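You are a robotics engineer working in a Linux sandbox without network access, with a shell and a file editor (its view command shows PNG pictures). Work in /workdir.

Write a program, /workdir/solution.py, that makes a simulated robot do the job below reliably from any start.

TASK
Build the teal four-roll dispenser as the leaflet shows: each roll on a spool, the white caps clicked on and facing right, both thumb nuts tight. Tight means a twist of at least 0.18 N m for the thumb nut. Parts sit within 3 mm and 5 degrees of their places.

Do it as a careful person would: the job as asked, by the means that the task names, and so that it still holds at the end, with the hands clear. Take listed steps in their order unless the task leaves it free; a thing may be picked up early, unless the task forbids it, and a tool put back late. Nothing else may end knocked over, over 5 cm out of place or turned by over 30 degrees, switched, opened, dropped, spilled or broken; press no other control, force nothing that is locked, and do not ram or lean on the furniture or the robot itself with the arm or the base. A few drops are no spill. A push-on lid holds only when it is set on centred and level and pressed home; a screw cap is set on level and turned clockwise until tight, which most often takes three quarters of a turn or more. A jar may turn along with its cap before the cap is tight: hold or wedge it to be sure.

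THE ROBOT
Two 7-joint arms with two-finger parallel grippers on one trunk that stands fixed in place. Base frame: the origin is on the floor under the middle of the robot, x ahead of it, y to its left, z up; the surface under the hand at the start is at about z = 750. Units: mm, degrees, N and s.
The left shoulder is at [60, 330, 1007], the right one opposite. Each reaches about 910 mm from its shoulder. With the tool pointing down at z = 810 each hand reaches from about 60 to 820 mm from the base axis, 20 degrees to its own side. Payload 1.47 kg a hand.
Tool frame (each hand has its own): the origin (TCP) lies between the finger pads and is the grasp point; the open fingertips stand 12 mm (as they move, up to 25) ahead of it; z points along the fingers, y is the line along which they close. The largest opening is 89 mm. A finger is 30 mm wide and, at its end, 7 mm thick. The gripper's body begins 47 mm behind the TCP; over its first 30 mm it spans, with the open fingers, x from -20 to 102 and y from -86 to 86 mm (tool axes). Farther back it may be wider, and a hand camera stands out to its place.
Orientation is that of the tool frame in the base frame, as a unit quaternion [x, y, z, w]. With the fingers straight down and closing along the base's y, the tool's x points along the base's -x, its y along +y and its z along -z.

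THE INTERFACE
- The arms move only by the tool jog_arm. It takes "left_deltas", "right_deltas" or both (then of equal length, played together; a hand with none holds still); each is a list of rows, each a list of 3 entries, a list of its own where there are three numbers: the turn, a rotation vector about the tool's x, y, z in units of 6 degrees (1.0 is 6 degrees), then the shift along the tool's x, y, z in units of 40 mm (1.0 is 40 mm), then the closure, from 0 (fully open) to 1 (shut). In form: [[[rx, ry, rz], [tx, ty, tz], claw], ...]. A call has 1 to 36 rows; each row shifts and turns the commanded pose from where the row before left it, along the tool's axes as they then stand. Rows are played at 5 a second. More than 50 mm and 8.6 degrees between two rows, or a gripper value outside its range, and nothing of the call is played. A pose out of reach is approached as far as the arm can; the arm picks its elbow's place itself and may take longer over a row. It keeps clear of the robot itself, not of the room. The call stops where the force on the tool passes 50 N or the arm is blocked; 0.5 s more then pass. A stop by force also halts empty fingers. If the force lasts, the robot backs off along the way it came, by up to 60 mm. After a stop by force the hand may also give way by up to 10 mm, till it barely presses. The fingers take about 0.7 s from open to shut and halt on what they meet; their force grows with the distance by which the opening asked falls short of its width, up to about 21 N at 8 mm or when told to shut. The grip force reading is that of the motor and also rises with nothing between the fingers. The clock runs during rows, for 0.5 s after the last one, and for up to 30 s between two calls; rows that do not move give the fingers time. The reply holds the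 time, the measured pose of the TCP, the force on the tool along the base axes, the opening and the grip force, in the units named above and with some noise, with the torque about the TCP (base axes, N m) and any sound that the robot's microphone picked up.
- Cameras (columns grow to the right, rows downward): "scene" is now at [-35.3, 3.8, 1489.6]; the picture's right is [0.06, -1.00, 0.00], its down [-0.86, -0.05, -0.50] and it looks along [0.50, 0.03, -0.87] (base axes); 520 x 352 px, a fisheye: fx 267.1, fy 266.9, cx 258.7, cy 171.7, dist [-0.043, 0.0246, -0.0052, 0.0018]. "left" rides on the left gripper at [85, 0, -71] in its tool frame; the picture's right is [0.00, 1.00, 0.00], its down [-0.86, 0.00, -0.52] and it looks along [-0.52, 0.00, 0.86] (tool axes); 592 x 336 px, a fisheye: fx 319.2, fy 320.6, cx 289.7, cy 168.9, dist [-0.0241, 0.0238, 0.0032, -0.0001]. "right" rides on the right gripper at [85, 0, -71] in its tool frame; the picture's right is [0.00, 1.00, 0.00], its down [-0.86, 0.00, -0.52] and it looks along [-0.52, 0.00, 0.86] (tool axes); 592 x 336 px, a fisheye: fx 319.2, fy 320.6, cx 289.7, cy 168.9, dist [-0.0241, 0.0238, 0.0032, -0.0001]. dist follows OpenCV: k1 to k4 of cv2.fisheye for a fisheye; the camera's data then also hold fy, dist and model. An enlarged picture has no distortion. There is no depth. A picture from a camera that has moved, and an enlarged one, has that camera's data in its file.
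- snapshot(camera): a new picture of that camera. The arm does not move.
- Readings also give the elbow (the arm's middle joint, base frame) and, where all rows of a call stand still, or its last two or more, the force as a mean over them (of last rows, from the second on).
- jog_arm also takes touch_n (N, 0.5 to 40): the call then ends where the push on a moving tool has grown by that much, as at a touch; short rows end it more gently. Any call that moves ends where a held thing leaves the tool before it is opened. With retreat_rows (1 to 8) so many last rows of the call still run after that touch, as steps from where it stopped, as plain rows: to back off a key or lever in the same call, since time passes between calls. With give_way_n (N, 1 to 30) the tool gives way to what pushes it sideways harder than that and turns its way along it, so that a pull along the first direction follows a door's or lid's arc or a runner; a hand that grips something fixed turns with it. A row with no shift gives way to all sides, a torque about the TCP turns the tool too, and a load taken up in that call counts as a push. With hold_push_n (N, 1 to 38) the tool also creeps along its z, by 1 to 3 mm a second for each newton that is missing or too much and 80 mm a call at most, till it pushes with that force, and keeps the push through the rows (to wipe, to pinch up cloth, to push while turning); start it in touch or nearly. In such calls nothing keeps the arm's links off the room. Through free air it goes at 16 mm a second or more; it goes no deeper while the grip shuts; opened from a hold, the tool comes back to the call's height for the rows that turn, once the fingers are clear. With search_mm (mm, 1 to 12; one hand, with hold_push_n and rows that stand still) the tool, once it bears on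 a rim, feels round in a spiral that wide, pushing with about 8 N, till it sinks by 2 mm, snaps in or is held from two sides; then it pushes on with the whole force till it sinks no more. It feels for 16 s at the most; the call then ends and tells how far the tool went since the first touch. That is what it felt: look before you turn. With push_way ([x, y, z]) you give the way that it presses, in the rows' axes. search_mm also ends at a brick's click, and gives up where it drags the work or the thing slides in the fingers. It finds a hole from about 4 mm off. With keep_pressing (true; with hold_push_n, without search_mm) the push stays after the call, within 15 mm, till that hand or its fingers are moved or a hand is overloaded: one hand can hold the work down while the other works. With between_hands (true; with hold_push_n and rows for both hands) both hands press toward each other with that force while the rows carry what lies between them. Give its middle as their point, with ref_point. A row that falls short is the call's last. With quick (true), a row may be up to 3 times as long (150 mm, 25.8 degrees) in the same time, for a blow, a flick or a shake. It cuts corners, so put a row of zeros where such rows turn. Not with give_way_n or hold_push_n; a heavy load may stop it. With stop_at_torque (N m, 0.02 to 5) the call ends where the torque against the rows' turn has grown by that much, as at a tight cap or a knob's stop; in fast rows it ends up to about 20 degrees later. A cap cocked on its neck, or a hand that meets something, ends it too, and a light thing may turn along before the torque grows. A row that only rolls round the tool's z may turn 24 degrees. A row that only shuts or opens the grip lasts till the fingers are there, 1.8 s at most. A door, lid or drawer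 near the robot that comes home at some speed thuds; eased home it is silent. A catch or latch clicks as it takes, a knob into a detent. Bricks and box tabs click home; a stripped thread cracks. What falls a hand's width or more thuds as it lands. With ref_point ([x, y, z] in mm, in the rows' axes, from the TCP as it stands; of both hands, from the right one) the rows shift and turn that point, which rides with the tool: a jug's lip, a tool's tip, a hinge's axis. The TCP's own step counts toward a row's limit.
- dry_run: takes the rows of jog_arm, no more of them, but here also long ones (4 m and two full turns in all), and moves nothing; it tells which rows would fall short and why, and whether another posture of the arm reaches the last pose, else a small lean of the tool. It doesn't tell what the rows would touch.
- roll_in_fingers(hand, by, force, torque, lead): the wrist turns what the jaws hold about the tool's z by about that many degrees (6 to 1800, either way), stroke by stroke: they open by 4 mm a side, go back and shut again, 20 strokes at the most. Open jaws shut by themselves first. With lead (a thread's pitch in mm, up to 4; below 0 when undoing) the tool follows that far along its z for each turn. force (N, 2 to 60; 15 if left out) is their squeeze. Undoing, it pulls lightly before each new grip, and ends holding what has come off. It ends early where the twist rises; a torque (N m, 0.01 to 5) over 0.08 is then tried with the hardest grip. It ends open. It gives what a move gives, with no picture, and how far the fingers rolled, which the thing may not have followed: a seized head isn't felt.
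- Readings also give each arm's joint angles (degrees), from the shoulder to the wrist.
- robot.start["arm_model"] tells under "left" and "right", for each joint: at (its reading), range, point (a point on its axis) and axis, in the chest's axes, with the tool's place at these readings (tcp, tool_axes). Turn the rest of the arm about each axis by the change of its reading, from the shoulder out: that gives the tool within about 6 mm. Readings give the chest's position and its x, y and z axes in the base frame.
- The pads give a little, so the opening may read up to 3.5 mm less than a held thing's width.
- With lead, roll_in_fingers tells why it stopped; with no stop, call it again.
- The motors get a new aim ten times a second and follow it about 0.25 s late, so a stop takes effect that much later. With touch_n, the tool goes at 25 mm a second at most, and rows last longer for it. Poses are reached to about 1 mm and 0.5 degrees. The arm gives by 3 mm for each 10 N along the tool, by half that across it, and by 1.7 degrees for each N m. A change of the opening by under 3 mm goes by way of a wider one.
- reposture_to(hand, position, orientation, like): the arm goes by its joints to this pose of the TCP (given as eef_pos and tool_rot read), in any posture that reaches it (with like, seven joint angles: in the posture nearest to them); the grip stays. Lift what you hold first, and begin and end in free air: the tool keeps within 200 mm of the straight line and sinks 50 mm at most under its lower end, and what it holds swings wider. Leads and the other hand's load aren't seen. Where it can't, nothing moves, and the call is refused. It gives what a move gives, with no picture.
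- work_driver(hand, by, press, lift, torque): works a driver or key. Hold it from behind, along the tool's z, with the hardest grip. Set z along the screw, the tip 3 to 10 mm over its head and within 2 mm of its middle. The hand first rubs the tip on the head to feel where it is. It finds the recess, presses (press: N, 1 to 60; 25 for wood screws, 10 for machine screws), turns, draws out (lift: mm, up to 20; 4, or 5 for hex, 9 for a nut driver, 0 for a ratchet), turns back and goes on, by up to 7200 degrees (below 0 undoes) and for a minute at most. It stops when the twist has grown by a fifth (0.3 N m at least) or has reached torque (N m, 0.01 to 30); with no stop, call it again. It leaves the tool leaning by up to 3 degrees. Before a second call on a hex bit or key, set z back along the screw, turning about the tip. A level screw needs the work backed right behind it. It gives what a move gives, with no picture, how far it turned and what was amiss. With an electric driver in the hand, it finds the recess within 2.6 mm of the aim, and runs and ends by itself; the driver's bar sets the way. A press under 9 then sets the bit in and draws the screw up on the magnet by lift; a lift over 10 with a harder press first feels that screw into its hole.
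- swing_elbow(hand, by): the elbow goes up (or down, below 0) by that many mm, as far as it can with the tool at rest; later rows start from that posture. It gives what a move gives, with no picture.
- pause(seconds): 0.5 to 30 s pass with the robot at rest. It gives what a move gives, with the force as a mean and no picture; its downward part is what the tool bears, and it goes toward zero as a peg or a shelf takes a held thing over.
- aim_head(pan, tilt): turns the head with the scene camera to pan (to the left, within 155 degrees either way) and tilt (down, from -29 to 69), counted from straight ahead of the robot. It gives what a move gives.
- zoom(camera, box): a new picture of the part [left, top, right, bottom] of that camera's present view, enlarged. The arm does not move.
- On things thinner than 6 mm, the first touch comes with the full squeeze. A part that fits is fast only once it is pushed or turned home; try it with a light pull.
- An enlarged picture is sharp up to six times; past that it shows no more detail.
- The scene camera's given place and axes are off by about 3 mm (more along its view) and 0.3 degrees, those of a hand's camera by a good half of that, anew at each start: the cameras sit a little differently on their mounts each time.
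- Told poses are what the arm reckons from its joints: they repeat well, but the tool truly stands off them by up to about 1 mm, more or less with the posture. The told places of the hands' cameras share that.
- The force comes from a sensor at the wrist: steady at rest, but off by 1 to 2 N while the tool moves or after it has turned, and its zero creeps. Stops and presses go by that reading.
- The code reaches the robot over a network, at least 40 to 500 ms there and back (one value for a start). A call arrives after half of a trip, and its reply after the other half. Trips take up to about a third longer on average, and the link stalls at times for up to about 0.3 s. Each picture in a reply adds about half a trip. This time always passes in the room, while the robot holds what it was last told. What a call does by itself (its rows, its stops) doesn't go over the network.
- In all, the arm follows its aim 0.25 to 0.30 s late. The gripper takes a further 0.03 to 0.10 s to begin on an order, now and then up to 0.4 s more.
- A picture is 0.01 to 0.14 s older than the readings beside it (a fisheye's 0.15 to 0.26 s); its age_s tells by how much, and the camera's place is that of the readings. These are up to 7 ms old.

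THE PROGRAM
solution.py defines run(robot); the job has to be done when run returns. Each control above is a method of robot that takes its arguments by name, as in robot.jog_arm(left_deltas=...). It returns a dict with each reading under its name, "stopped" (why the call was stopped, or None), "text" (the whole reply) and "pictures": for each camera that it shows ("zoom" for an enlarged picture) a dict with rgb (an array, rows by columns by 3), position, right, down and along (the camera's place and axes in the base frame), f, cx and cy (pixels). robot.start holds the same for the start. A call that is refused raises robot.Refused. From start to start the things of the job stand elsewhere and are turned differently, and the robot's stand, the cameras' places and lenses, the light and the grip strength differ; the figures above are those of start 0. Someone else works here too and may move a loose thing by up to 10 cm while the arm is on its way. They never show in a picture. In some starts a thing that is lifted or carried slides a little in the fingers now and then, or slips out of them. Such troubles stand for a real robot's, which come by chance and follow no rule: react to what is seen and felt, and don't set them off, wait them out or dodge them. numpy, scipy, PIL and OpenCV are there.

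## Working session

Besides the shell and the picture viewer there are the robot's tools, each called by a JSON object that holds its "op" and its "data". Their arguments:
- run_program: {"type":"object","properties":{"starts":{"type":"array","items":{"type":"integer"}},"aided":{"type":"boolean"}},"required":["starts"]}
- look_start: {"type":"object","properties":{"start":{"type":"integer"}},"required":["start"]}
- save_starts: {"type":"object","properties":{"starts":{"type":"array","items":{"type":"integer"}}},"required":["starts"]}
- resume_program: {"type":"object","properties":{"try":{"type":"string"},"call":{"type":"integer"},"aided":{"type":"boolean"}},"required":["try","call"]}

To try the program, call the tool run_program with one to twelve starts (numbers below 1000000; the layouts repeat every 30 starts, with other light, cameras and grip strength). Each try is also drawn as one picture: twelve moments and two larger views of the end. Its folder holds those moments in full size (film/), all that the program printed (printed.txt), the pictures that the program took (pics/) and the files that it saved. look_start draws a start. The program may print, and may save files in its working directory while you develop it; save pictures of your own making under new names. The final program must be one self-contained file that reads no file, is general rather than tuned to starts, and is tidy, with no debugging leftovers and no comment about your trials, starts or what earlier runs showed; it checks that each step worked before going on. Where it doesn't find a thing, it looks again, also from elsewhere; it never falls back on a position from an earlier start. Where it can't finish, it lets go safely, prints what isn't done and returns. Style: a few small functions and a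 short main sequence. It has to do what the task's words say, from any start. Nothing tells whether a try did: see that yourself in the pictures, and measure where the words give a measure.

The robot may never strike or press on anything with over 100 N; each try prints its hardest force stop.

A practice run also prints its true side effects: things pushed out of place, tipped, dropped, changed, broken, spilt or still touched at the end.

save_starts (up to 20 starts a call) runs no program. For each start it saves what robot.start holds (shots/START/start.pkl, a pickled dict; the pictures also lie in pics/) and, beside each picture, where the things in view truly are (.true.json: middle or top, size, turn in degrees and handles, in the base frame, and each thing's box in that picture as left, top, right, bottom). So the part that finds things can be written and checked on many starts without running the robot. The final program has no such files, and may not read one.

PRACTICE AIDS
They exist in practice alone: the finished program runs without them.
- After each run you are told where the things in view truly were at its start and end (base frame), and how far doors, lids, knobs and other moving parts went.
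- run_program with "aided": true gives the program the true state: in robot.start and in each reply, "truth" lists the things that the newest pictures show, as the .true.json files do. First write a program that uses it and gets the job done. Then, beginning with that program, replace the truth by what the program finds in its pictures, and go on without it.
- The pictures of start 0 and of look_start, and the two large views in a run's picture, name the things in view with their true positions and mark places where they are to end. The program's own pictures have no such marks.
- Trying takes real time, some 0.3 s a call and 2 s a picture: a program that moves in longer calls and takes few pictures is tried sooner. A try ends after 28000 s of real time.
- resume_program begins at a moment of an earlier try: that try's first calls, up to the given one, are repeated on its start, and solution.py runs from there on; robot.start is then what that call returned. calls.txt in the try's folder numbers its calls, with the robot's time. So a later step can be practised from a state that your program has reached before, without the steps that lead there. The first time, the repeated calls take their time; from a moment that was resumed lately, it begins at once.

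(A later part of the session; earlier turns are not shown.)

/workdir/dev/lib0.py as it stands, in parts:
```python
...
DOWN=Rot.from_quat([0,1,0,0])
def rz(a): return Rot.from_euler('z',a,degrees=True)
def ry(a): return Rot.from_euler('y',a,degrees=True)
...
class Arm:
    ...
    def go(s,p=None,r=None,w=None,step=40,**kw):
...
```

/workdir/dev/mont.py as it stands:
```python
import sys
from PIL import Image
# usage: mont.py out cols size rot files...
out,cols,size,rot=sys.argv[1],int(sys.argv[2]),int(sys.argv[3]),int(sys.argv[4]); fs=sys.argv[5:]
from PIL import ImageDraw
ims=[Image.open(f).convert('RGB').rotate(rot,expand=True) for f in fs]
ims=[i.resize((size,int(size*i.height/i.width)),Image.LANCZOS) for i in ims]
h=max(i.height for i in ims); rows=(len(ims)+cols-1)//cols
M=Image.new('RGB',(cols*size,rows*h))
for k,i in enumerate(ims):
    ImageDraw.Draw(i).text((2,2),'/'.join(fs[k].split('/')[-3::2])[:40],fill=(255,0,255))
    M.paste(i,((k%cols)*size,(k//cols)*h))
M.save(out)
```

View /workdir/pics/m.png

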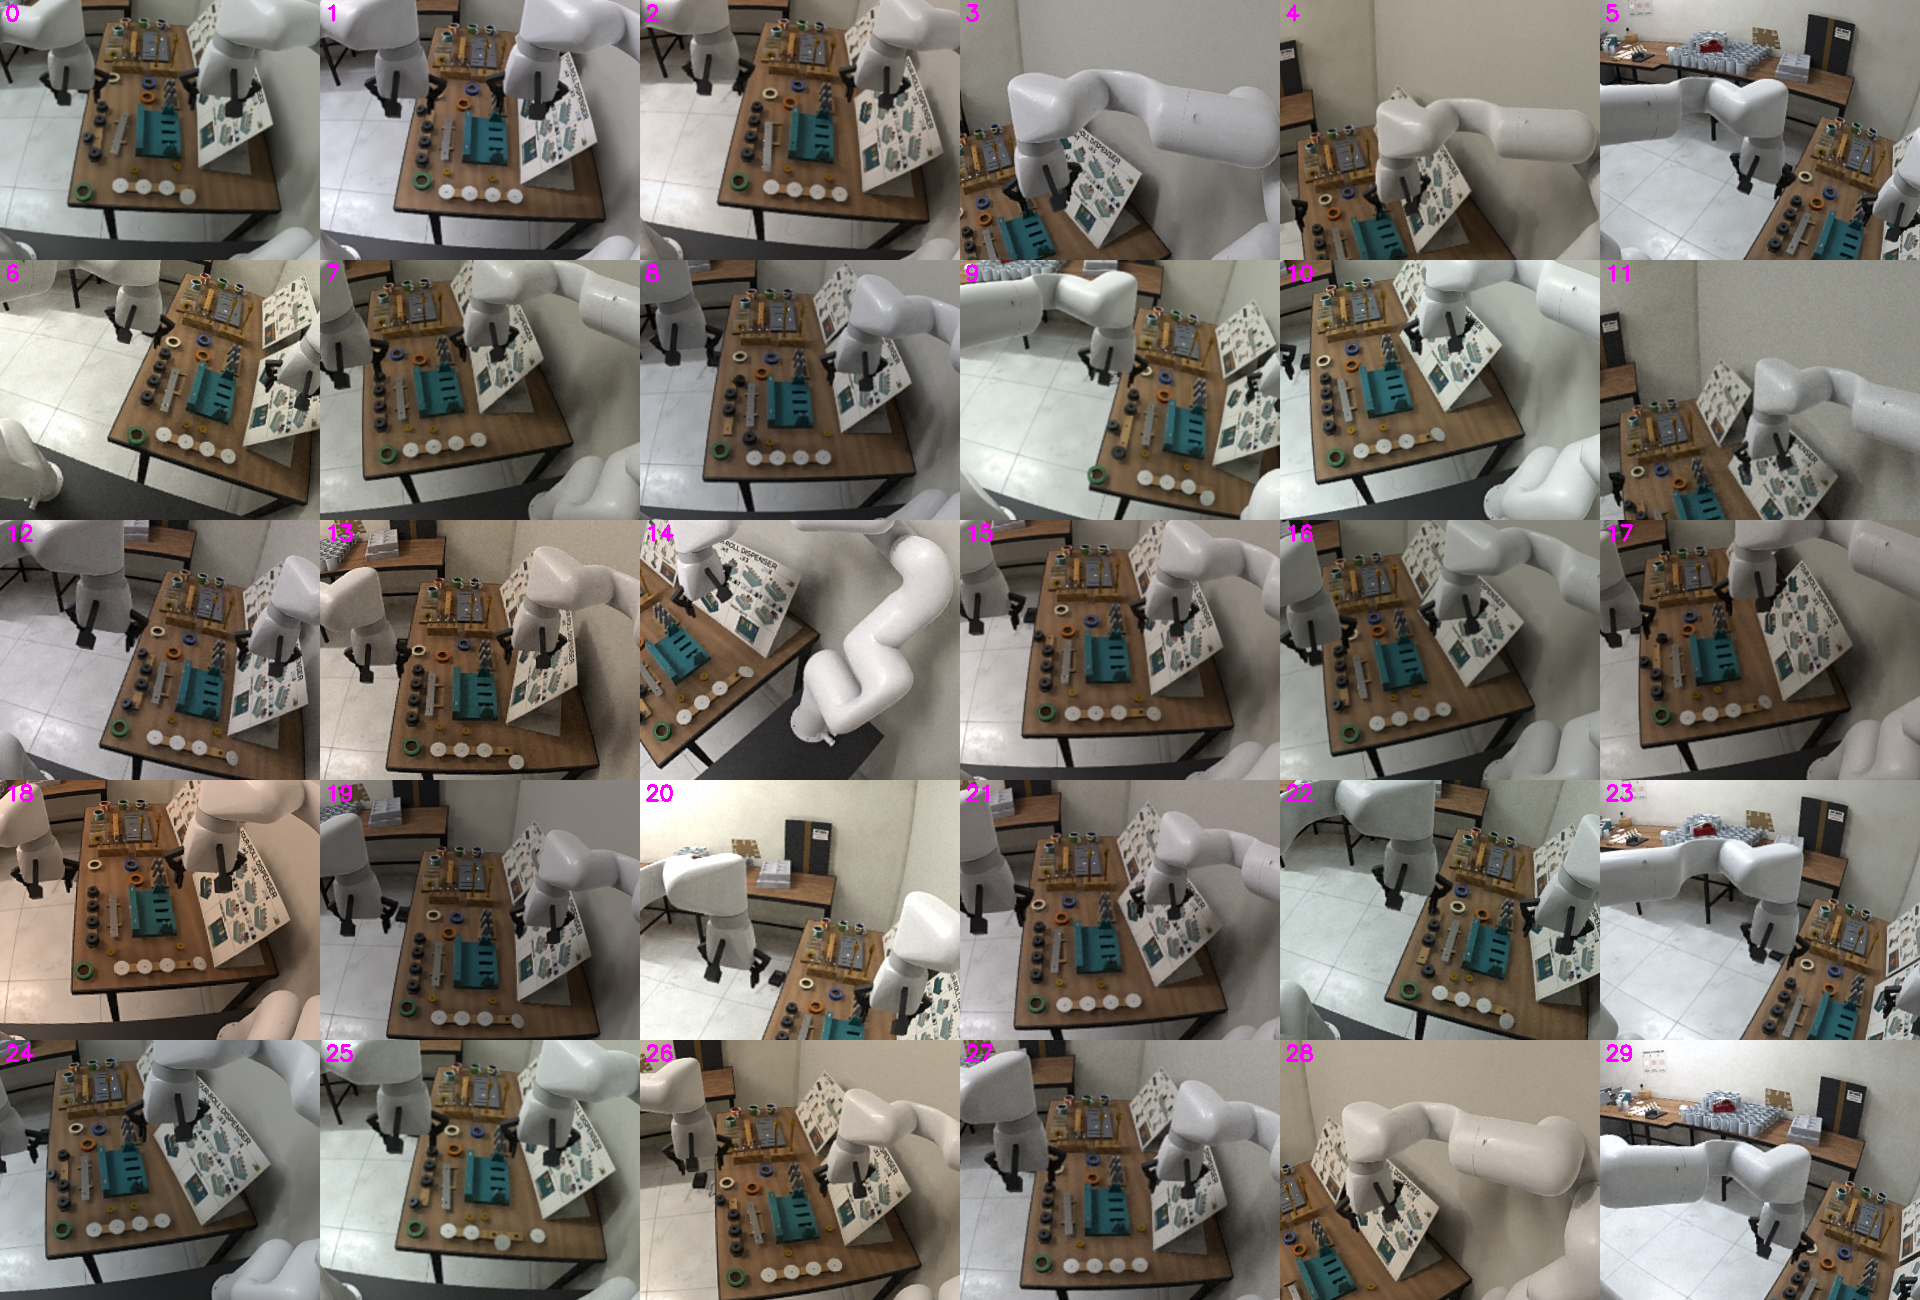

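```bash
cd /workdir; cat > dev/kin.py <<'E'
import numpy as np,pickle
from scipy.spatial.transform import Rotation as Rot
class Kin:
    def __init__(s,m):
        s.at=np.array(m['at']);s.pt=np.array(m['point'])+[0,0,1007];s.ax=np.array(m['axis']);s.tcp=np.array(m['tcp'])+[0,0,1007];s.R=np.array(m['tool_axes']).T;s.rng=np.array(m['range'])
    def fk(s,q):
        R=np.eye(3);t=np.zeros(3);P=[];A=[]
        for i in range(7):
            P.append(R@s.pt[i]+t);A.append(R@s.ax[i])
            Ri=Rot.from_rotvec(s.ax[i]*np.radians(q[i]-s.at[i])).as_matrix()
            t=t+R@(s.pt[i]-Ri@s.pt[i]);R=R@Ri
        return R@s.tcp+t,R@s.R,np.array(P),np.array(A)
    def ik(s,p,R,q):
        q=np.array(q,float)
        for _ in range(200):
            p0,R0,P,A=s.fk(q)
            e=np.r_[p-p0,200*Rot.from_matrix(R@R0.T).as_rotvec()]
            if np.linalg.norm(e)<.1:break
            J=np.vstack([np.cross(A,p0-P).T,200*A.T])
            d=np.degrees(J.T@np.linalg.solve(J@J.T+100*np.eye(6),e))
            q=np.clip(q+d*min(1,10/abs(d).max()),s.rng[:,0],s.rng[:,1])
        return q,np.linalg.norm(e)
if __name__=='__main__':
    np.set_printoptions(precision=1,suppress=True,linewidth=150)
    for st in (0,9):
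      d=pickle.load(open(f'/workdir/shots/{st}/start.pkl','rb'))
      for side in ('left','right'):
        k=Kin(d['arm_model'][side]); print(side,*k.fk(np.zeros(7)),sep='\n')
        if st: break
    k=Kin(d['arm_model']['right'])
    D=np.diag([-1.,1,-1])
    for p,t in (([400,-250,1300],0),([450,-270,1350],45),([450,-270,1400],60),([450,-270,1450],90),([350,-250,1450],90),([350,-200,1500],90)):
        q,e=k.ik(np.array(p),Rot.from_euler('y',-t,degrees=True).as_matrix()@D,[20,-20,0,120,0,80,-150]);print(p,t,q,e,k.fk(q)[2][[2,3,4,6]].tolist() and k.fk(q)[2][[2,3,4,6]].ravel())
E
python3 dev/kin.py; python3 -c "
import pickle
for s in range(30): print(s,pickle.load(open(f'shots/{s}/start.pkl','rb'))['right_joint angles'])"
```

```text
left
[ -41.2  330.  1889.4]
[[-1. -0. -0.]
 [ 0. -1.  0.]
 [-0.  0.  1.]]
[[  60.   330.  1007. ]
 [  60.   330.  1007. ]
 [  60.   330.  1300. ]
 [ 112.4  330.  1300. ]
 [  34.8  330.  1642.5]
 [  34.8  330.  1642.5]
 [ -41.2  330.  1739.6]]
[[ 0.  0. -1.]
 [-0.  1.  0.]
 [ 0.  0. -1.]
 [ 0.  1. -0.]
 [ 0. -0. -1.]
 [ 0.  1. -0.]
 [ 0. -0. -1.]]
right
[ -41.1 -330.1 1889.3]
[[-1.  0. -0.]
 [-0. -1.  0.]
 [-0.  0.  1.]]
[[  60.  -330.  1007. ]
 [  60.  -330.  1007. ]
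 [  60.  -330.  1300. ]
 [ 112.5 -330.  1300. ]
 [  34.9 -330.  1642.4]
 [  34.9 -330.  1642.4]
 [ -41.1 -330.  1739.5]]
[[ 0.  0.  1.]
 [-0.  1.  0.]
 [ 0. -0.  1.]
 [-0.  1.  0.]
 [-0. -0.  1.]
 [-0.  1.  0.]
 [-0.  0.  1.]]
left
[ -40.8  329.9 1889.3]
[[-1.  0.  0.]
 [-0. -1. -0.]
 [ 0. -0.  1.]]
[[  60.   330.  1007. ]
 [  60.   330.  1007. ]
 [  60.   330.  1300. ]
 [ 112.5  330.  1300. ]
 [  35.2  330.  1642.5]
 [  35.2  330.  1642.5]
 [ -40.9  329.9 1739.5]]
[[ 0.  0. -1.]
 [ 0.  1.  0.]
 [-0.  0. -1.]
 [-0.  1.  0.]
 [-0.  0. -1.]
 [-0.  1.  0.]
 [-0.  0. -1.]]
[400, -250, 1300] 0 [  19.6   -6.5   -5.4   65.5   -0.7  121.  -166.1] 0.015728773812936154 [  29.  -341.  1298.1   79.5 -328.3 1304.1  326.2 -268.3 1546.8  400.  -250.  1449.8]
[450, -270, 1350] 45 [  19.8  -34.8   -2.9  103.6  -14.5   67.9 -163. ] 0.009939930488638966 [ -97.2 -386.7 1247.7  -55.8 -374.6 1277.6  224.1 -292.2 1473.1  344.1 -270.  1455.9]
[450, -270, 1400] 60 [  19.   -39.8   -1.9  108.7  -19.7   53.7 -160.2] 0.012362710750423696 [-117.4 -391.1 1232.1  -78.7 -379.7 1265.7  200.5 -295.8 1461.4  320.3 -270.  1474.9]
[450, -270, 1450] 90 [   7.5  -46.7   -0.2  125.9  -34.5   13.1 -146.3] 0.010193706518089252 [-151.5 -357.8 1207.8 -115.9 -353.3 1246.   203.2 -312.2 1386.7  300.2 -270.  1450. ]
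[350, -250, 1450] 90 [  12.6  -63.     4.2  130.8  -33.3   27.1 -145.8] 0.03335071455762698 [-194.7 -386.8 1140.2 -172.4 -377.8 1186.8  103.2 -292.8 1387.1  200.2 -250.  1450. ]
[350, -200, 1500] 90 [  12.2  -54.1   10.6  117.2  -33.9   34.1 -141.9] 0.0035816996756434234 [-172.  -380.  1178.8 -144.5 -364.3 1220.6  103.2 -246.9 1440.2  200.2 -200.  1500. ]
0 [30.7, -25.9, -0.7, 120.1, -0.4, 85.7, -149.9]
1 [48.9, -19.8, -12.1, 115.4, -4.1, 84.1, -142.1]
2 [48.9, -16.6, -22.2, 115.4, -6.3, 80.1, -151.4]
3 [44.4, -21.2, -9.2, 117.7, -3.4, 83.3, -143.7]
4 [82.6, -24.1, -50.3, 122.1, -19.0, 74.7, -140.1]
5 [57.7, -10.1, -28.3, 118.6, -5.1, 70.4, -148.5]
6 [27.6, -22.3, -8.4, 128.7, -3.4, 73.5, -159.2]
7 [46.3, -16.7, -20.8, 122.3, -6.1, 73.5, -151.8]
8 [33.2, -19.8, -12.0, 128.4, -4.3, 71.1, -156.6]
9 [-76.8, -30.2, 61.9, 115.4, 26.8, 81.1, 156.9]
10 [35.2, -19.8, -12.9, 122.6, -4.4, 76.8, -155.9]
11 [39.9, -24.7, -27.0, 125.1, -11.2, 77.5, -162.5]
12 [49.1, -16.2, -22.3, 116.7, -6.2, 78.4, -151.1]
13 [46.2, -16.7, -20.2, 118.1, -5.8, 77.7, -152.0]
14 [65.6, -35.8, -44.1, 130.0, -24.5, 78.5, -147.2]
15 [36.6, -17.6, -13.1, 123.2, -4.1, 74.1, -154.8]
16 [50.7, -28.3, -27.7, 127.4, -13.0, 78.4, -151.5]
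17 [56.6, -14.2, -27.6, 112.8, -6.6, 79.9, -149.1]
18 [51.5, -31.5, -17.1, 120.9, -8.8, 89.3, -143.0]
19 [40.6, -16.0, -20.7, 123.1, -5.9, 72.0, -157.6]
20 [47.7, -19.6, -11.1, 115.1, -3.7, 84.2, -142.4]
21 [38.5, -12.3, -21.8, 122.3, -4.9, 69.2, -161.1]
22 [32.7, -25.3, -2.1, 120.4, -0.7, 84.9, -148.9]
23 [33.3, -20.1, -11.7, 124.6, -4.1, 75.2, -156.6]
24 [35.4, -24.0, -3.4, 118.2, -1.4, 85.6, -147.6]
25 [35.5, -23.0, -2.9, 119.6, -1.2, 83.5, -147.1]
26 [68.9, -33.2, -48.4, 129.7, -25.0, 75.2, -147.6]
27 [27.3, -21.6, -7.8, 128.5, -2.9, 73.0, -159.1]
28 [20.2, -23.2, -2.6, 123.0, -1.0, 80.2, -162.1]
29 [27.5, -21.1, -7.5, 126.4, -2.8, 74.6, -158.8]
```

```bash
cd /workdir; sed -n '1,/^if __name__/p' dev/kin.py | grep -v '^if __name__' | sed 's/,pickle//' >> dev/lib0.py; cat >> dev/lib0.py <<'E'
def park(robot):
    k=Kin(robot.start['arm_model']['right']); q=[12,0,0,55,0,80,k.at[6]]
    p,R,_,_=k.fk(q)
    r=robot.reposture_to(hand='right',position=p.tolist(),orientation=Rot.from_matrix(R).as_quat().tolist(),like=[float(x) for x in q])
    print('parked',r['stopped'],r['right_eef_pos'],r['right_joint angles'],r.get('hardest press of base, trunk or arm so far'))
CAM=np.array([85,0,-71.]);CR=np.array([[0,1,0],[-.8566,0,-.516],[-.516,0,.8566]])
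def zoom(L,pt,rad):
    c=CR@(L.r.inv().apply(np.array(pt)-L.p)-CAM); th=np.arctan2(np.hypot(*c[:2]),c[2])
    uv=np.array([290,169])+320*th*c[:2]/max(1e-6,np.hypot(*c[:2])); h=320*rad/np.linalg.norm(c)
    b=[int(max(0,uv[0]-h)),int(max(0,uv[1]-h)),int(min(592,uv[0]+h)),int(min(336,uv[1]+h))]
    r=L.robot.zoom(camera=L.side,box=b); print('zoom',b,r['text'][:12]); return r
def lookat(L,pt,R,d,off=0):
    a=np.radians(31-off); v=np.array([-np.sin(a),0,np.cos(a)])
    L.go(np.array(pt)-R.apply(CAM+d*v),R)
E
cat dev/lib0.py > solution.py; cat >> solution.py <<'E'
def run(robot):
    L=Arm(robot,'left'); park(robot)
    B=[535,-60,780]
    for a in (0,90,180,270):
        lookat(L,B,rz(a)*ry(10)*DOWN,300,3); zoom(L,B,140)
    r=robot.zoom(camera='left',box=[0,0,592,336]); print(r['text'],r['pictures']['zoom']['f'])
    try:
        r=robot.zoom(camera='left',box=[200,200,400,400]); print(r['text'],r['pictures']['zoom']['f'],r['pictures']['zoom']['cy'])
    except robot.Refused as e: print(e)
    L.go([500,300,950],rz(270)*ry(-50)*DOWN)
    for p,d,rad in (([465,150,770],200,70),([605,133,770],200,70),([535,-20,790],350,120),([323,0,765],300,70)):
        lookat(L,p,rz(270)*ry(-52)*DOWN,d,3); zoom(L,p,rad)
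    L.go([400,200,950],rz(270)*DOWN)
    for p,d,rad in (([720,-122,785],220,80),([533,59,764],240,115),([390,0,755],200,50),([310,-130,760],200,70)):
        lookat(L,p,rz(270)*ry(-10)*DOWN,d,3); zoom(L,p,rad)
    L.go([300,300,1050],rz(180)*DOWN)
    robot.aim_head(pan=0,tilt=52)
    robot.snapshot(camera='scene')
    robot.zoom(camera='scene',box=[160,80,360,280])
E
```

```text
(no output)
```

{"op": "run_program", "data": {"starts": [0], "aided": true}}

```text
start 0: the program ran to its end; ended at 43 s after 33 calls; force stops 0; side effects: none; picture: runs/008_start0/film.png
truly, at the start (base frame, mm): reel support middle [762.0, -122.0, 785.0], turned 180.0 degrees; reel support middle [720.0, -122.0, 785.0], turned 180.0 degrees; reel support middle [678.0, -122.0, 785.0], turned 180.0 degrees; tape spool middle [640.0, 133.0, 771.0], turned 180.0 degrees; orange tape roll middle [708.0, -33.0, 759.0], turned 180.0 degrees; tape spool middle [570.0, 133.0, 771.0], turned -180.0 degrees; green tape roll middle [298.0, 154.0, 759.0], turned -84.0 degrees; tape spool middle [497.0, 165.0, 765.0], turned 69.0 degrees; cream tape roll middle [817.0, 111.0, 759.0], turned -124.0 degrees; tape spool middle [430.0, 133.0, 771.0], turned -180.0 degrees; blue tape roll middle [794.0, -39.0, 759.0], turned -103.0 degrees; tear plate middle [533.0, 59.0, 764.0], turned 172.0 degrees; spool cap middle [323.0, 43.0, 765.0], turned -180.0 degrees; spool cap middle [323.0, -27.0, 765.0], turned 180.0 degrees; spool cap middle [323.0, -97.0, 765.0], turned 180.0 degrees; spool cap middle [299.0, -162.0, 761.0], turned -174.0 degrees
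truly, at the end (base frame, mm): reel support middle [762.0, -122.0, 785.0], turned 180.0 degrees; reel support middle [720.0, -122.0, 785.0], turned 180.0 degrees; reel support middle [678.0, -122.0, 785.0], turned 180.0 degrees; tape spool middle [640.0, 133.0, 771.0], turned 180.0 degrees; orange tape roll middle [708.0, -33.0, 759.0], turned 180.0 degrees; tape spool middle [570.0, 133.0, 771.0], turned -180.0 degrees; green tape roll middle [298.0, 154.0, 759.0], turned -84.0 degrees; tape spool middle [497.0, 165.0, 765.0], turned 69.0 degrees; cream tape roll middle [817.0, 111.0, 759.0], turned -124.0 degrees; tape spool middle [430.0, 133.0, 771.0], turned -180.0 degrees; blue tape roll middle [794.0, -39.0, 759.0], turned -103.0 degrees; tear plate middle [533.0, 59.0, 764.0], turned 172.0 degrees; spool cap middle [323.0, 43.0, 765.0], turned -180.0 degrees; spool cap middle [323.0, -27.0, 765.0], turned 180.0 degrees; spool cap middle [323.0, -97.0, 765.0], turned 180.0 degrees; spool cap middle [299.0, -162.0, 761.0], turned -174.0 degrees
 [3.3, 0.1, 1.4] w 88.9
zoom [139, 2, 438, 301] 1.63 times; 
left at [556.1 -60.4 980.7] err [-0.2 -0.4  0.1] 0.29 J [66.3, 29.5, -34.8, 82.5, 11.8, 64.9, 32.2] E [160.0, 175.0, 1240.8] F [4.9, 0.7, 1.4] w 88.9
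zoom [139, 1, 438, 300] 1.63 times; 
left at [535.  -38.9 980.5] err [ 0.  -0.2 -0.1] 0.18 J [70.8, 41.1, -49.2, 68.5, 21.0, 87.3, 116.5] E [169.0, 137.0, 1205.1] F [3.7, 0.1, 0.9] w 88.9
zoom [140, 2, 439, 301] 1.63 times; 
0.60 times; it has an f, cx and cy of its own 191.1
400 is not a number from 0 to 336
left at [499.2 299.8 949.6] err [-0.8 -0.2 -0.4] 0.13 J [46.7, 16.5, -70.7, 120.1, 58.2, 89.6, 43.2] E [165.1, 290.8, 1282.9] F [3.2, 0.9, 0.9] w 88.9
left at [463.9 238.8 827.7] err [-1.1  0.1 -0.3] 0.26 J [46.1, 26.1, -60.0, 133.1, 73.7, 81.5, 28.9] E [199.0, 252.0, 1257.9] F [3.5, 1.1, 0.7] w 88.9
zoom [179, 40, 403, 264] 2.37 times; 
left at [604.8 221.8 827.8] err [-0.2  0.1 -0.2] 0.4 J [31.9, 45.3, -49.1, 102.5, 81.8, 89.8, 40.2] E [278.1, 241.0, 1189.1] F [3.2, 1.0, 0.8] w 88.9
zoom [179, 40, 402, 264] 2.39 times; 
left at [534.  216.2 874.2] err [-1.  -0.2  0.2] 0.35 J [44.1, 29.0, -57.5, 119.7, 74.5, 85.0, 39.6] E [210.1, 246.0, 1250.0] F [3.2, 0.9, 0.8] w 88.9
zoom [180, 42, 399, 261] 2.44 times; 
left at [322.7 186.5 841.1] err [-0.3 -0.7  0.7] 0.29 J [51.9, -24.1, -56.2, 166.1, 51.9, 42.5, 44.9] E [37.0, 429.9, 1286.2] F [3.2, 1.0, 0.9] w 88.9
zoom [214, 76, 364, 225] 3.75 times; 
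left at [399.9 199.6 950.8] err [-0.1 -0.4  0.8] 0.36 J [26.7, -19.5, -5.3, 139.3, -2.1, 60.1, 113.1] E [19.0, 355.9, 1301.3] F [3.2, 0.5, 0.7] w 88.9
left at [682.  -49.3 909.4] err [-38.   33.3   6.2] 1.17 J [29.0, 66.7, -0.5, 24.0, 8.1, 84.9, 118.5] E [314.2, 190.1, 1074.0] F [3.9, 0.5, 0.6] w 88.9
zoom [235, 82, 440, 287] 2.56 times; 
left at [493.8 144.4 908. ] err [-39.2  33.7  10. ] 1.2 J [30.1, 2.3, -10.2, 125.5, 11.4, 49.5, 102.9] E [119.1, 305.9, 1298.0] F [3.6, 0.6, 0.9] w 88.9
zoom [200, 45, 469, 314] 1.82 times; 
left at [351.8  61.6 865.6] err [-38.2  34.5   8.2] 1.35 J [38.6, -8.5, 1.7, 146.2, 11.3, 37.0, 121.6] E [66.1, 322.9, 1305.1] F [4.1, 0.8, 0.8] w 88.9
zoom [273, 117, 410, 255] 4.00 times; 
left at [272.6 -68.8 868.3] err [-37.4  34.1   5.9] 1.17 J [46.3, 0.2, 14.4, 136.8, 7.1, 35.5, 145.2] E [86.0, 284.0, 1299.8] F [3.4, 0.8, 0.9] w 88.9
zoom [244, 90, 438, 285] 2.70 times; 
left at [ 261.9  329.3 1063.3] err [-38.1  29.3  13.3] 1.15 J [47.6, -63.7, -22.7, 141.2, -21.6, 100.6, 33.3] E [-87.9, 521.9, 1180.2] F [4.6, 0.5, 1.1] w 88.9
```

```bash
cd /workdir; head -5 runs/008_start0/printed.txt; ls runs/008_start0/pics/*.png | xargs -n1 basename | tr '\n' ' '; F=($(ls runs/008_start0/pics/*zoom.png)); python3 dev/mont.py pics/m.png 3 592 180 ${F[@]:0:5} ${F[13]}; python3 dev/mont.py pics/m2.png 3 592 180 ${F[@]:5:8}
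```

```text
parked None [565.5, -222.7, 1439.7] [16.4, 0.1, -4.5, 54.7, 0.2, 80.1, -149.8] None
left at [513.2 -60.2 979.8] err [-0.5 -0.2 -0.8] 0.15 J [39.7, 33.5, -2.3, 67.4, 7.4, 87.2, -143.1] E [219.0, 200.1, 1221.8] F [0.4, 0.0, -0.5] w 88.9
zoom [140, 3, 439, 302] 1.63 times; 
left at [534.7 -81.3 980.7] err [-0.3  0.   0.1] 0.26 J [50.2, 27.1, -15.9, 81.2, 16.7, 67.7, -59.4] E [184.9, 202.0, 1244.9] F [3.3, 0.1, 1.4] w 88.9
zoom [139, 2, 438, 301] 1.63 times; 
000_left.png 000_right.png 000_scene.png 003_zoom.png 006_zoom.png 008_zoom.png 011_zoom.png 012_zoom.png 015_zoom.png 018_zoom.png 020_zoom.png 023_zoom.png 027_zoom.png 029_zoom.png 031_zoom.png 034_zoom.png 038_scene.png 039_zoom.png 
```

View /workdir/pics/m.png

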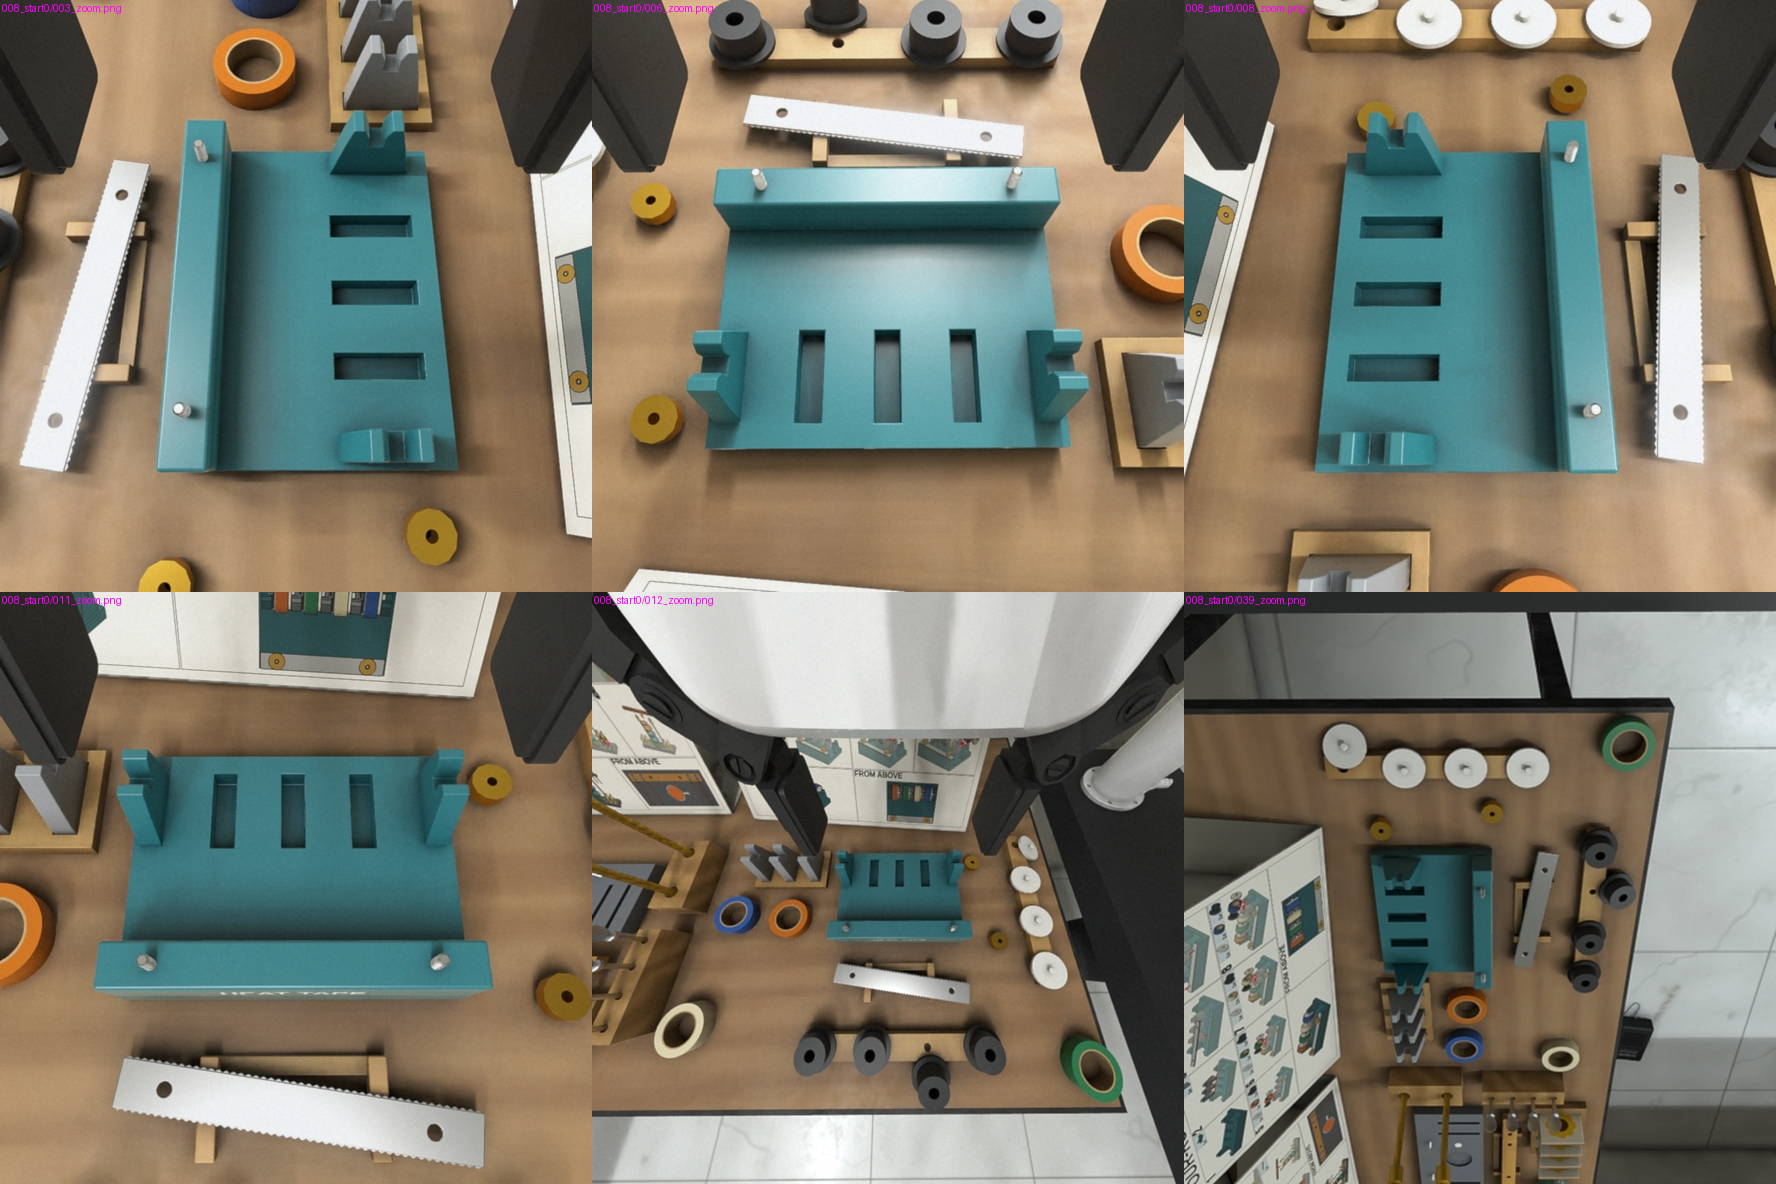

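View /workdir/pics/m2.png

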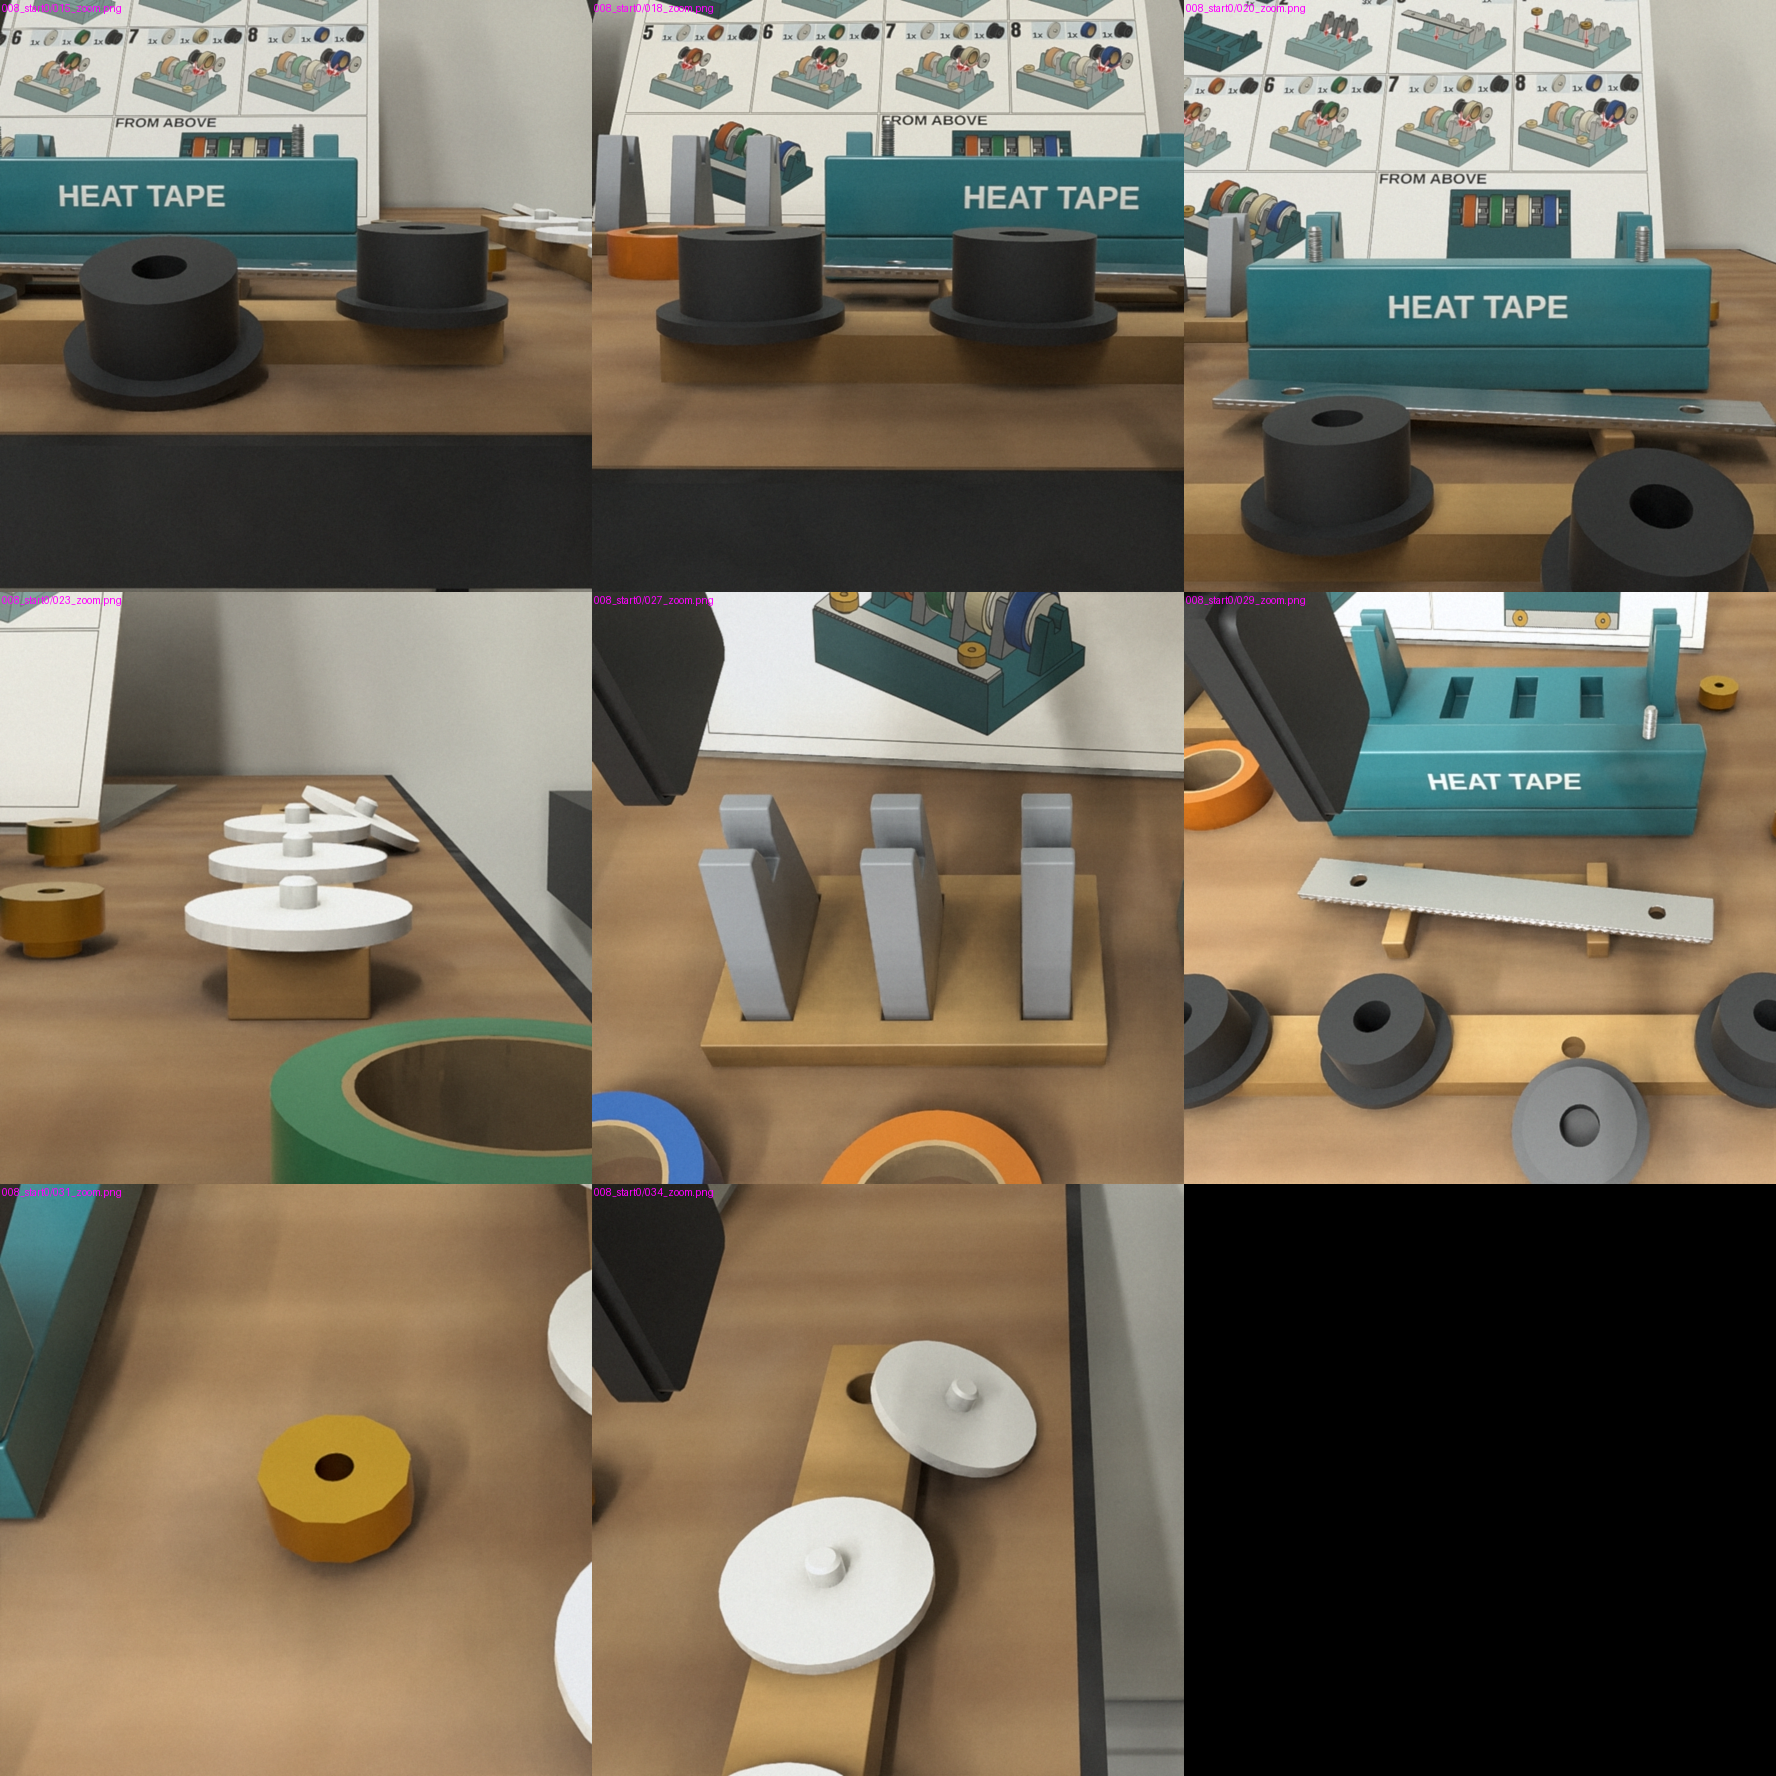

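```bash
cd /workdir; cat > dev/tri.py <<'E'
import json,numpy as np
np.set_printoptions(precision=1,suppress=True,linewidth=150)
def ray(n,u,v,run='008_start0'):
    c=json.load(open(f'/workdir/runs/{run}/pics/{n:03d}_zoom.json')); u=591-u%592; v=591-v%592
    d=np.array(c['along'])+np.array(c['right'])*(u-c['cx'])/c['f']+np.array(c['down'])*(v-c['cy'])/c['f']
    return np.array(c['position']),d/np.linalg.norm(d)
def tri(name,*obs):
    A=np.zeros((3,3));b=np.zeros(3);R=[ray(*o) for o in obs]
    for p,d in R: M=np.eye(3)-np.outer(d,d);A+=M;b+=M@p
    x=np.linalg.solve(A,b);print(name,x,np.array([np.linalg.norm(np.cross(x-p,d)) for p,d in R]))
def onz(name,o,z,ax=2):
    p,d=ray(*o);print(name,p+d*(z-p[ax])/d[ax])
if __name__=='__main__':
  tri('stud far top',(3,199,144),(6,1017,171),(8,1596,410),(11,144,961))
  tri('stud near top',(3,179,409),(6,757,173),(8,1573,145),(11,442,960))
  tri('rail top far front',(3,188,121),(6,1056,167),(8,1618,471),(11,94,988))
  tri('rail top near front',(3,157,471),(6,717,169),(8,1586,121),(11,493,988))
  tri('rail top far back',(3,225,121),(6,1061,201),(8,1568,471),(11,99,941))
  tri('deck near back',(3,458,470),(6,706,448),(8,1348,153))
  tri('deck far back',(3,425,152),(6,1070,447),(8,1315,472))
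  tri('midslot far front',(3,332,281),(6,900,329),(8,1441,306),(11,305-24,848))
  tri('midslot near back',(3,419,304),(6,873,422),(8,1356,282),(11,305,775))
  tri('farslot far front',(3,330,215),(6,975,329),(8,1439,381),(11,211,848))
  tri('near horn top back outer',(3,434,463),(6,687,392),(8,1372,113),(11,465,750))
  tri('near horn top front inner',(3,367,430),(6,722,331),(8,1421,122),(11,443,800))
  tri('far horn foot front inner',(3,329,174),(6,1027,331),(8,1436,433),(11,163,845))
  tri('nut top',(3,432,536),(6,654,419),(11,492,782))
  tri('plate hole far',(3,121,195),(6,986,136),(8,1680,412),(11,164,1089))
  tri('plate hole near',(3,55,420),(6,783,112),(8,1680,188),(11,435,1132))
  for o in ((6,718,29),(6,712,59),(6,1057,56)): onz('spoolrack',o,762)
  onz('spoolrack hole',(6,838,43),762)
  for o in ((8,1311,11),(8,1307,38),(8,1642,36),(8,1336,24)): onz('caprack',o,765)
  for o in ((23,228,1019),(23,370,1019),(23,228,948)): onz('caprack end',o,62,1)
  for o in ((27,701,1045),(27,1108,1043),(27,1097,875),(27,1022,1019),(27,1073,1019)): onz('suprack',o,760)
  for o in ((27,1022,849),(27,1074,849),(27,1074,865),(27,1022,795),(27,1072,810)): onz('suptop',o,816)
  for o in ((11,202,1056),(11,218,1056),(11,386,1056),(11,196,1160)): onz('stand',o,762)
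  for o in ((39,1323,828),(39,1339,1066),(39,1672,710),(12,1123,1110),(39,1388,1068),(39,1482,1072)): onz('leaflet/table',o,750)
  for o in ((23,0,890),(23,104,890),(23,104,932),(23,24,952),(23,80,952)): onz('nut side',o,4,1)
  for o in ((23,185,908),(23,185,925),(23,412,908),(23,280,904),(23,317,882),(23,298,877)): onz('cap side',o,43,1)
  for o in ((18,952,233),(18,1096,233),(18,930,306),(18,1117,306),(18,1117,321),(18,999,233),(18,1049,233)): onz('spool side',o,133,1)
  for o in ((20,1248,264),(20,1248,348),(20,1708,390)): onz('base front',o,6,1)
E
python3 dev/tri.py; python3 -c "
from PIL import Image
a=Image.open('runs/008_start0/pics/003_zoom.png').rotate(180).crop((310,20,460,190)).resize((900,1020),Image.BICUBIC);a.save('pics/m.png')"
```

```text
stud far top [607.6  -6.8 812.6] [0.1 0.2 0.9 0.6]
stud near top [464.   -7.6 812.7] [0.4 0.3 0.5 0.9]
rail top far front [634.5   4.3 797.8] [0.8 0.3 1.  0.8]
rail top near front [436.5   4.  797.8] [0.3 0.8 1.3 0.7]
rail top far back [634.4 -18.7 798.7] [1.2 0.3 0.3 1.2]
deck near back [ 436.4 -149.3  761.3] [0.3 0.5 0.3]
deck far back [ 635.9 -149.1  759.9] [0.4 0.5 0.3]
midslot far front [543.5 -83.8 762.4] [0.2 0.5 0.9 0.8]
midslot near back [ 528.4 -135.8  762.3] [0.5 1.1 0.6 0.3]
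farslot far front [587.6 -83.7 762.5] [0.2 0.5 1.  0.8]
near horn top back outer [ 440.2 -124.4  810.8] [0.4 0.8 1.4 0.9]
near horn top front inner [454.  -94.2 814.5] [0.5 2.5 3.6 2.7]
far horn foot front inner [616.6 -84.6 764.7] [1.3 1.3 1.  1. ]
nut top [ 404.3 -133.7  757.7] [0.6 0.8 0.2]
plate hole far [604.4  52.7 758.2] [0.9 0.3 0.4 1.1]
plate hole near [462.4  72.4 759.3] [0.4 0.3 0.5 0.5]
spoolrack [409.4 145.1 762. ]
spoolrack [408.2 116.9 762. ]
spoolrack [659.9 118.  762. ]
spoolrack hole [499.8 131.2 762. ]
caprack [ 313.7 -187.5  765. ]
caprack [ 340.  -187.3  765. ]
caprack [338.5  60.3 765. ]
caprack [ 326.6 -167.2  765. ]
caprack end [336.5  62.  747.7]
caprack end [308.2  62.  747.8]
caprack end [336.5  62.  762.2]
suprack [780.3 -84.6 760. ]
suprack [660.4 -85.6 760. ]
suprack [ 660.4 -154.6  760. ]
suprack [685.9 -94.1 760. ]
suprack [670.5 -94.1 760. ]
suptop [ 685.5 -109.4  816. ]
suptop [ 671.9 -109.5  816. ]
suptop [ 672.1 -103.6  816. ]
suptop [ 685.7 -130.9  816. ]
suptop [ 672.  -124.7  816. ]
stand [585.1  35.4 762. ]
stand [576.5  35.4 762. ]
stand [486.   35.3 762. ]
stand [585.   84.1 762. ]
leaflet/table [ 354.1 -264.4  750. ]
leaflet/table [ 832.4 -330.   750. ]
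leaflet/table [200.1 181.6 750. ]
leaflet/table [263.7 201.5 750. ]
leaflet/table [ 838.  -241.3  750. ]
leaflet/table [849.4 -69.6 750. ]
nut side [395.9   4.  762.8]
nut side [370.3   4.  762.9]
nut side [370.5   4.  752.3]
nut side [390.4   4.  747.2]
nut side [376.5   4.  747.3]
cap side [346.7  43.  766.3]
cap side [346.7  43.  762.6]
cap side [298.4  43.  766.5]
cap side [326.5  43.  767.3]
cap side [318.6  43.  772. ]
cap side [322.6  43.  773.1]
spool side [589.  133.  784.2]
spool side [551.9 133.  784.4]
spool side [594.5 133.  765. ]
spool side [545.7 133.  765.3]
spool side [545.5 133.  761.3]
spool side [576.9 133.  784.2]
spool side [564.  133.  784.3]
base front [630.7   6.  803.8]
base front [631.9   6.  768.3]
base front [439.    6.  751.2]
```

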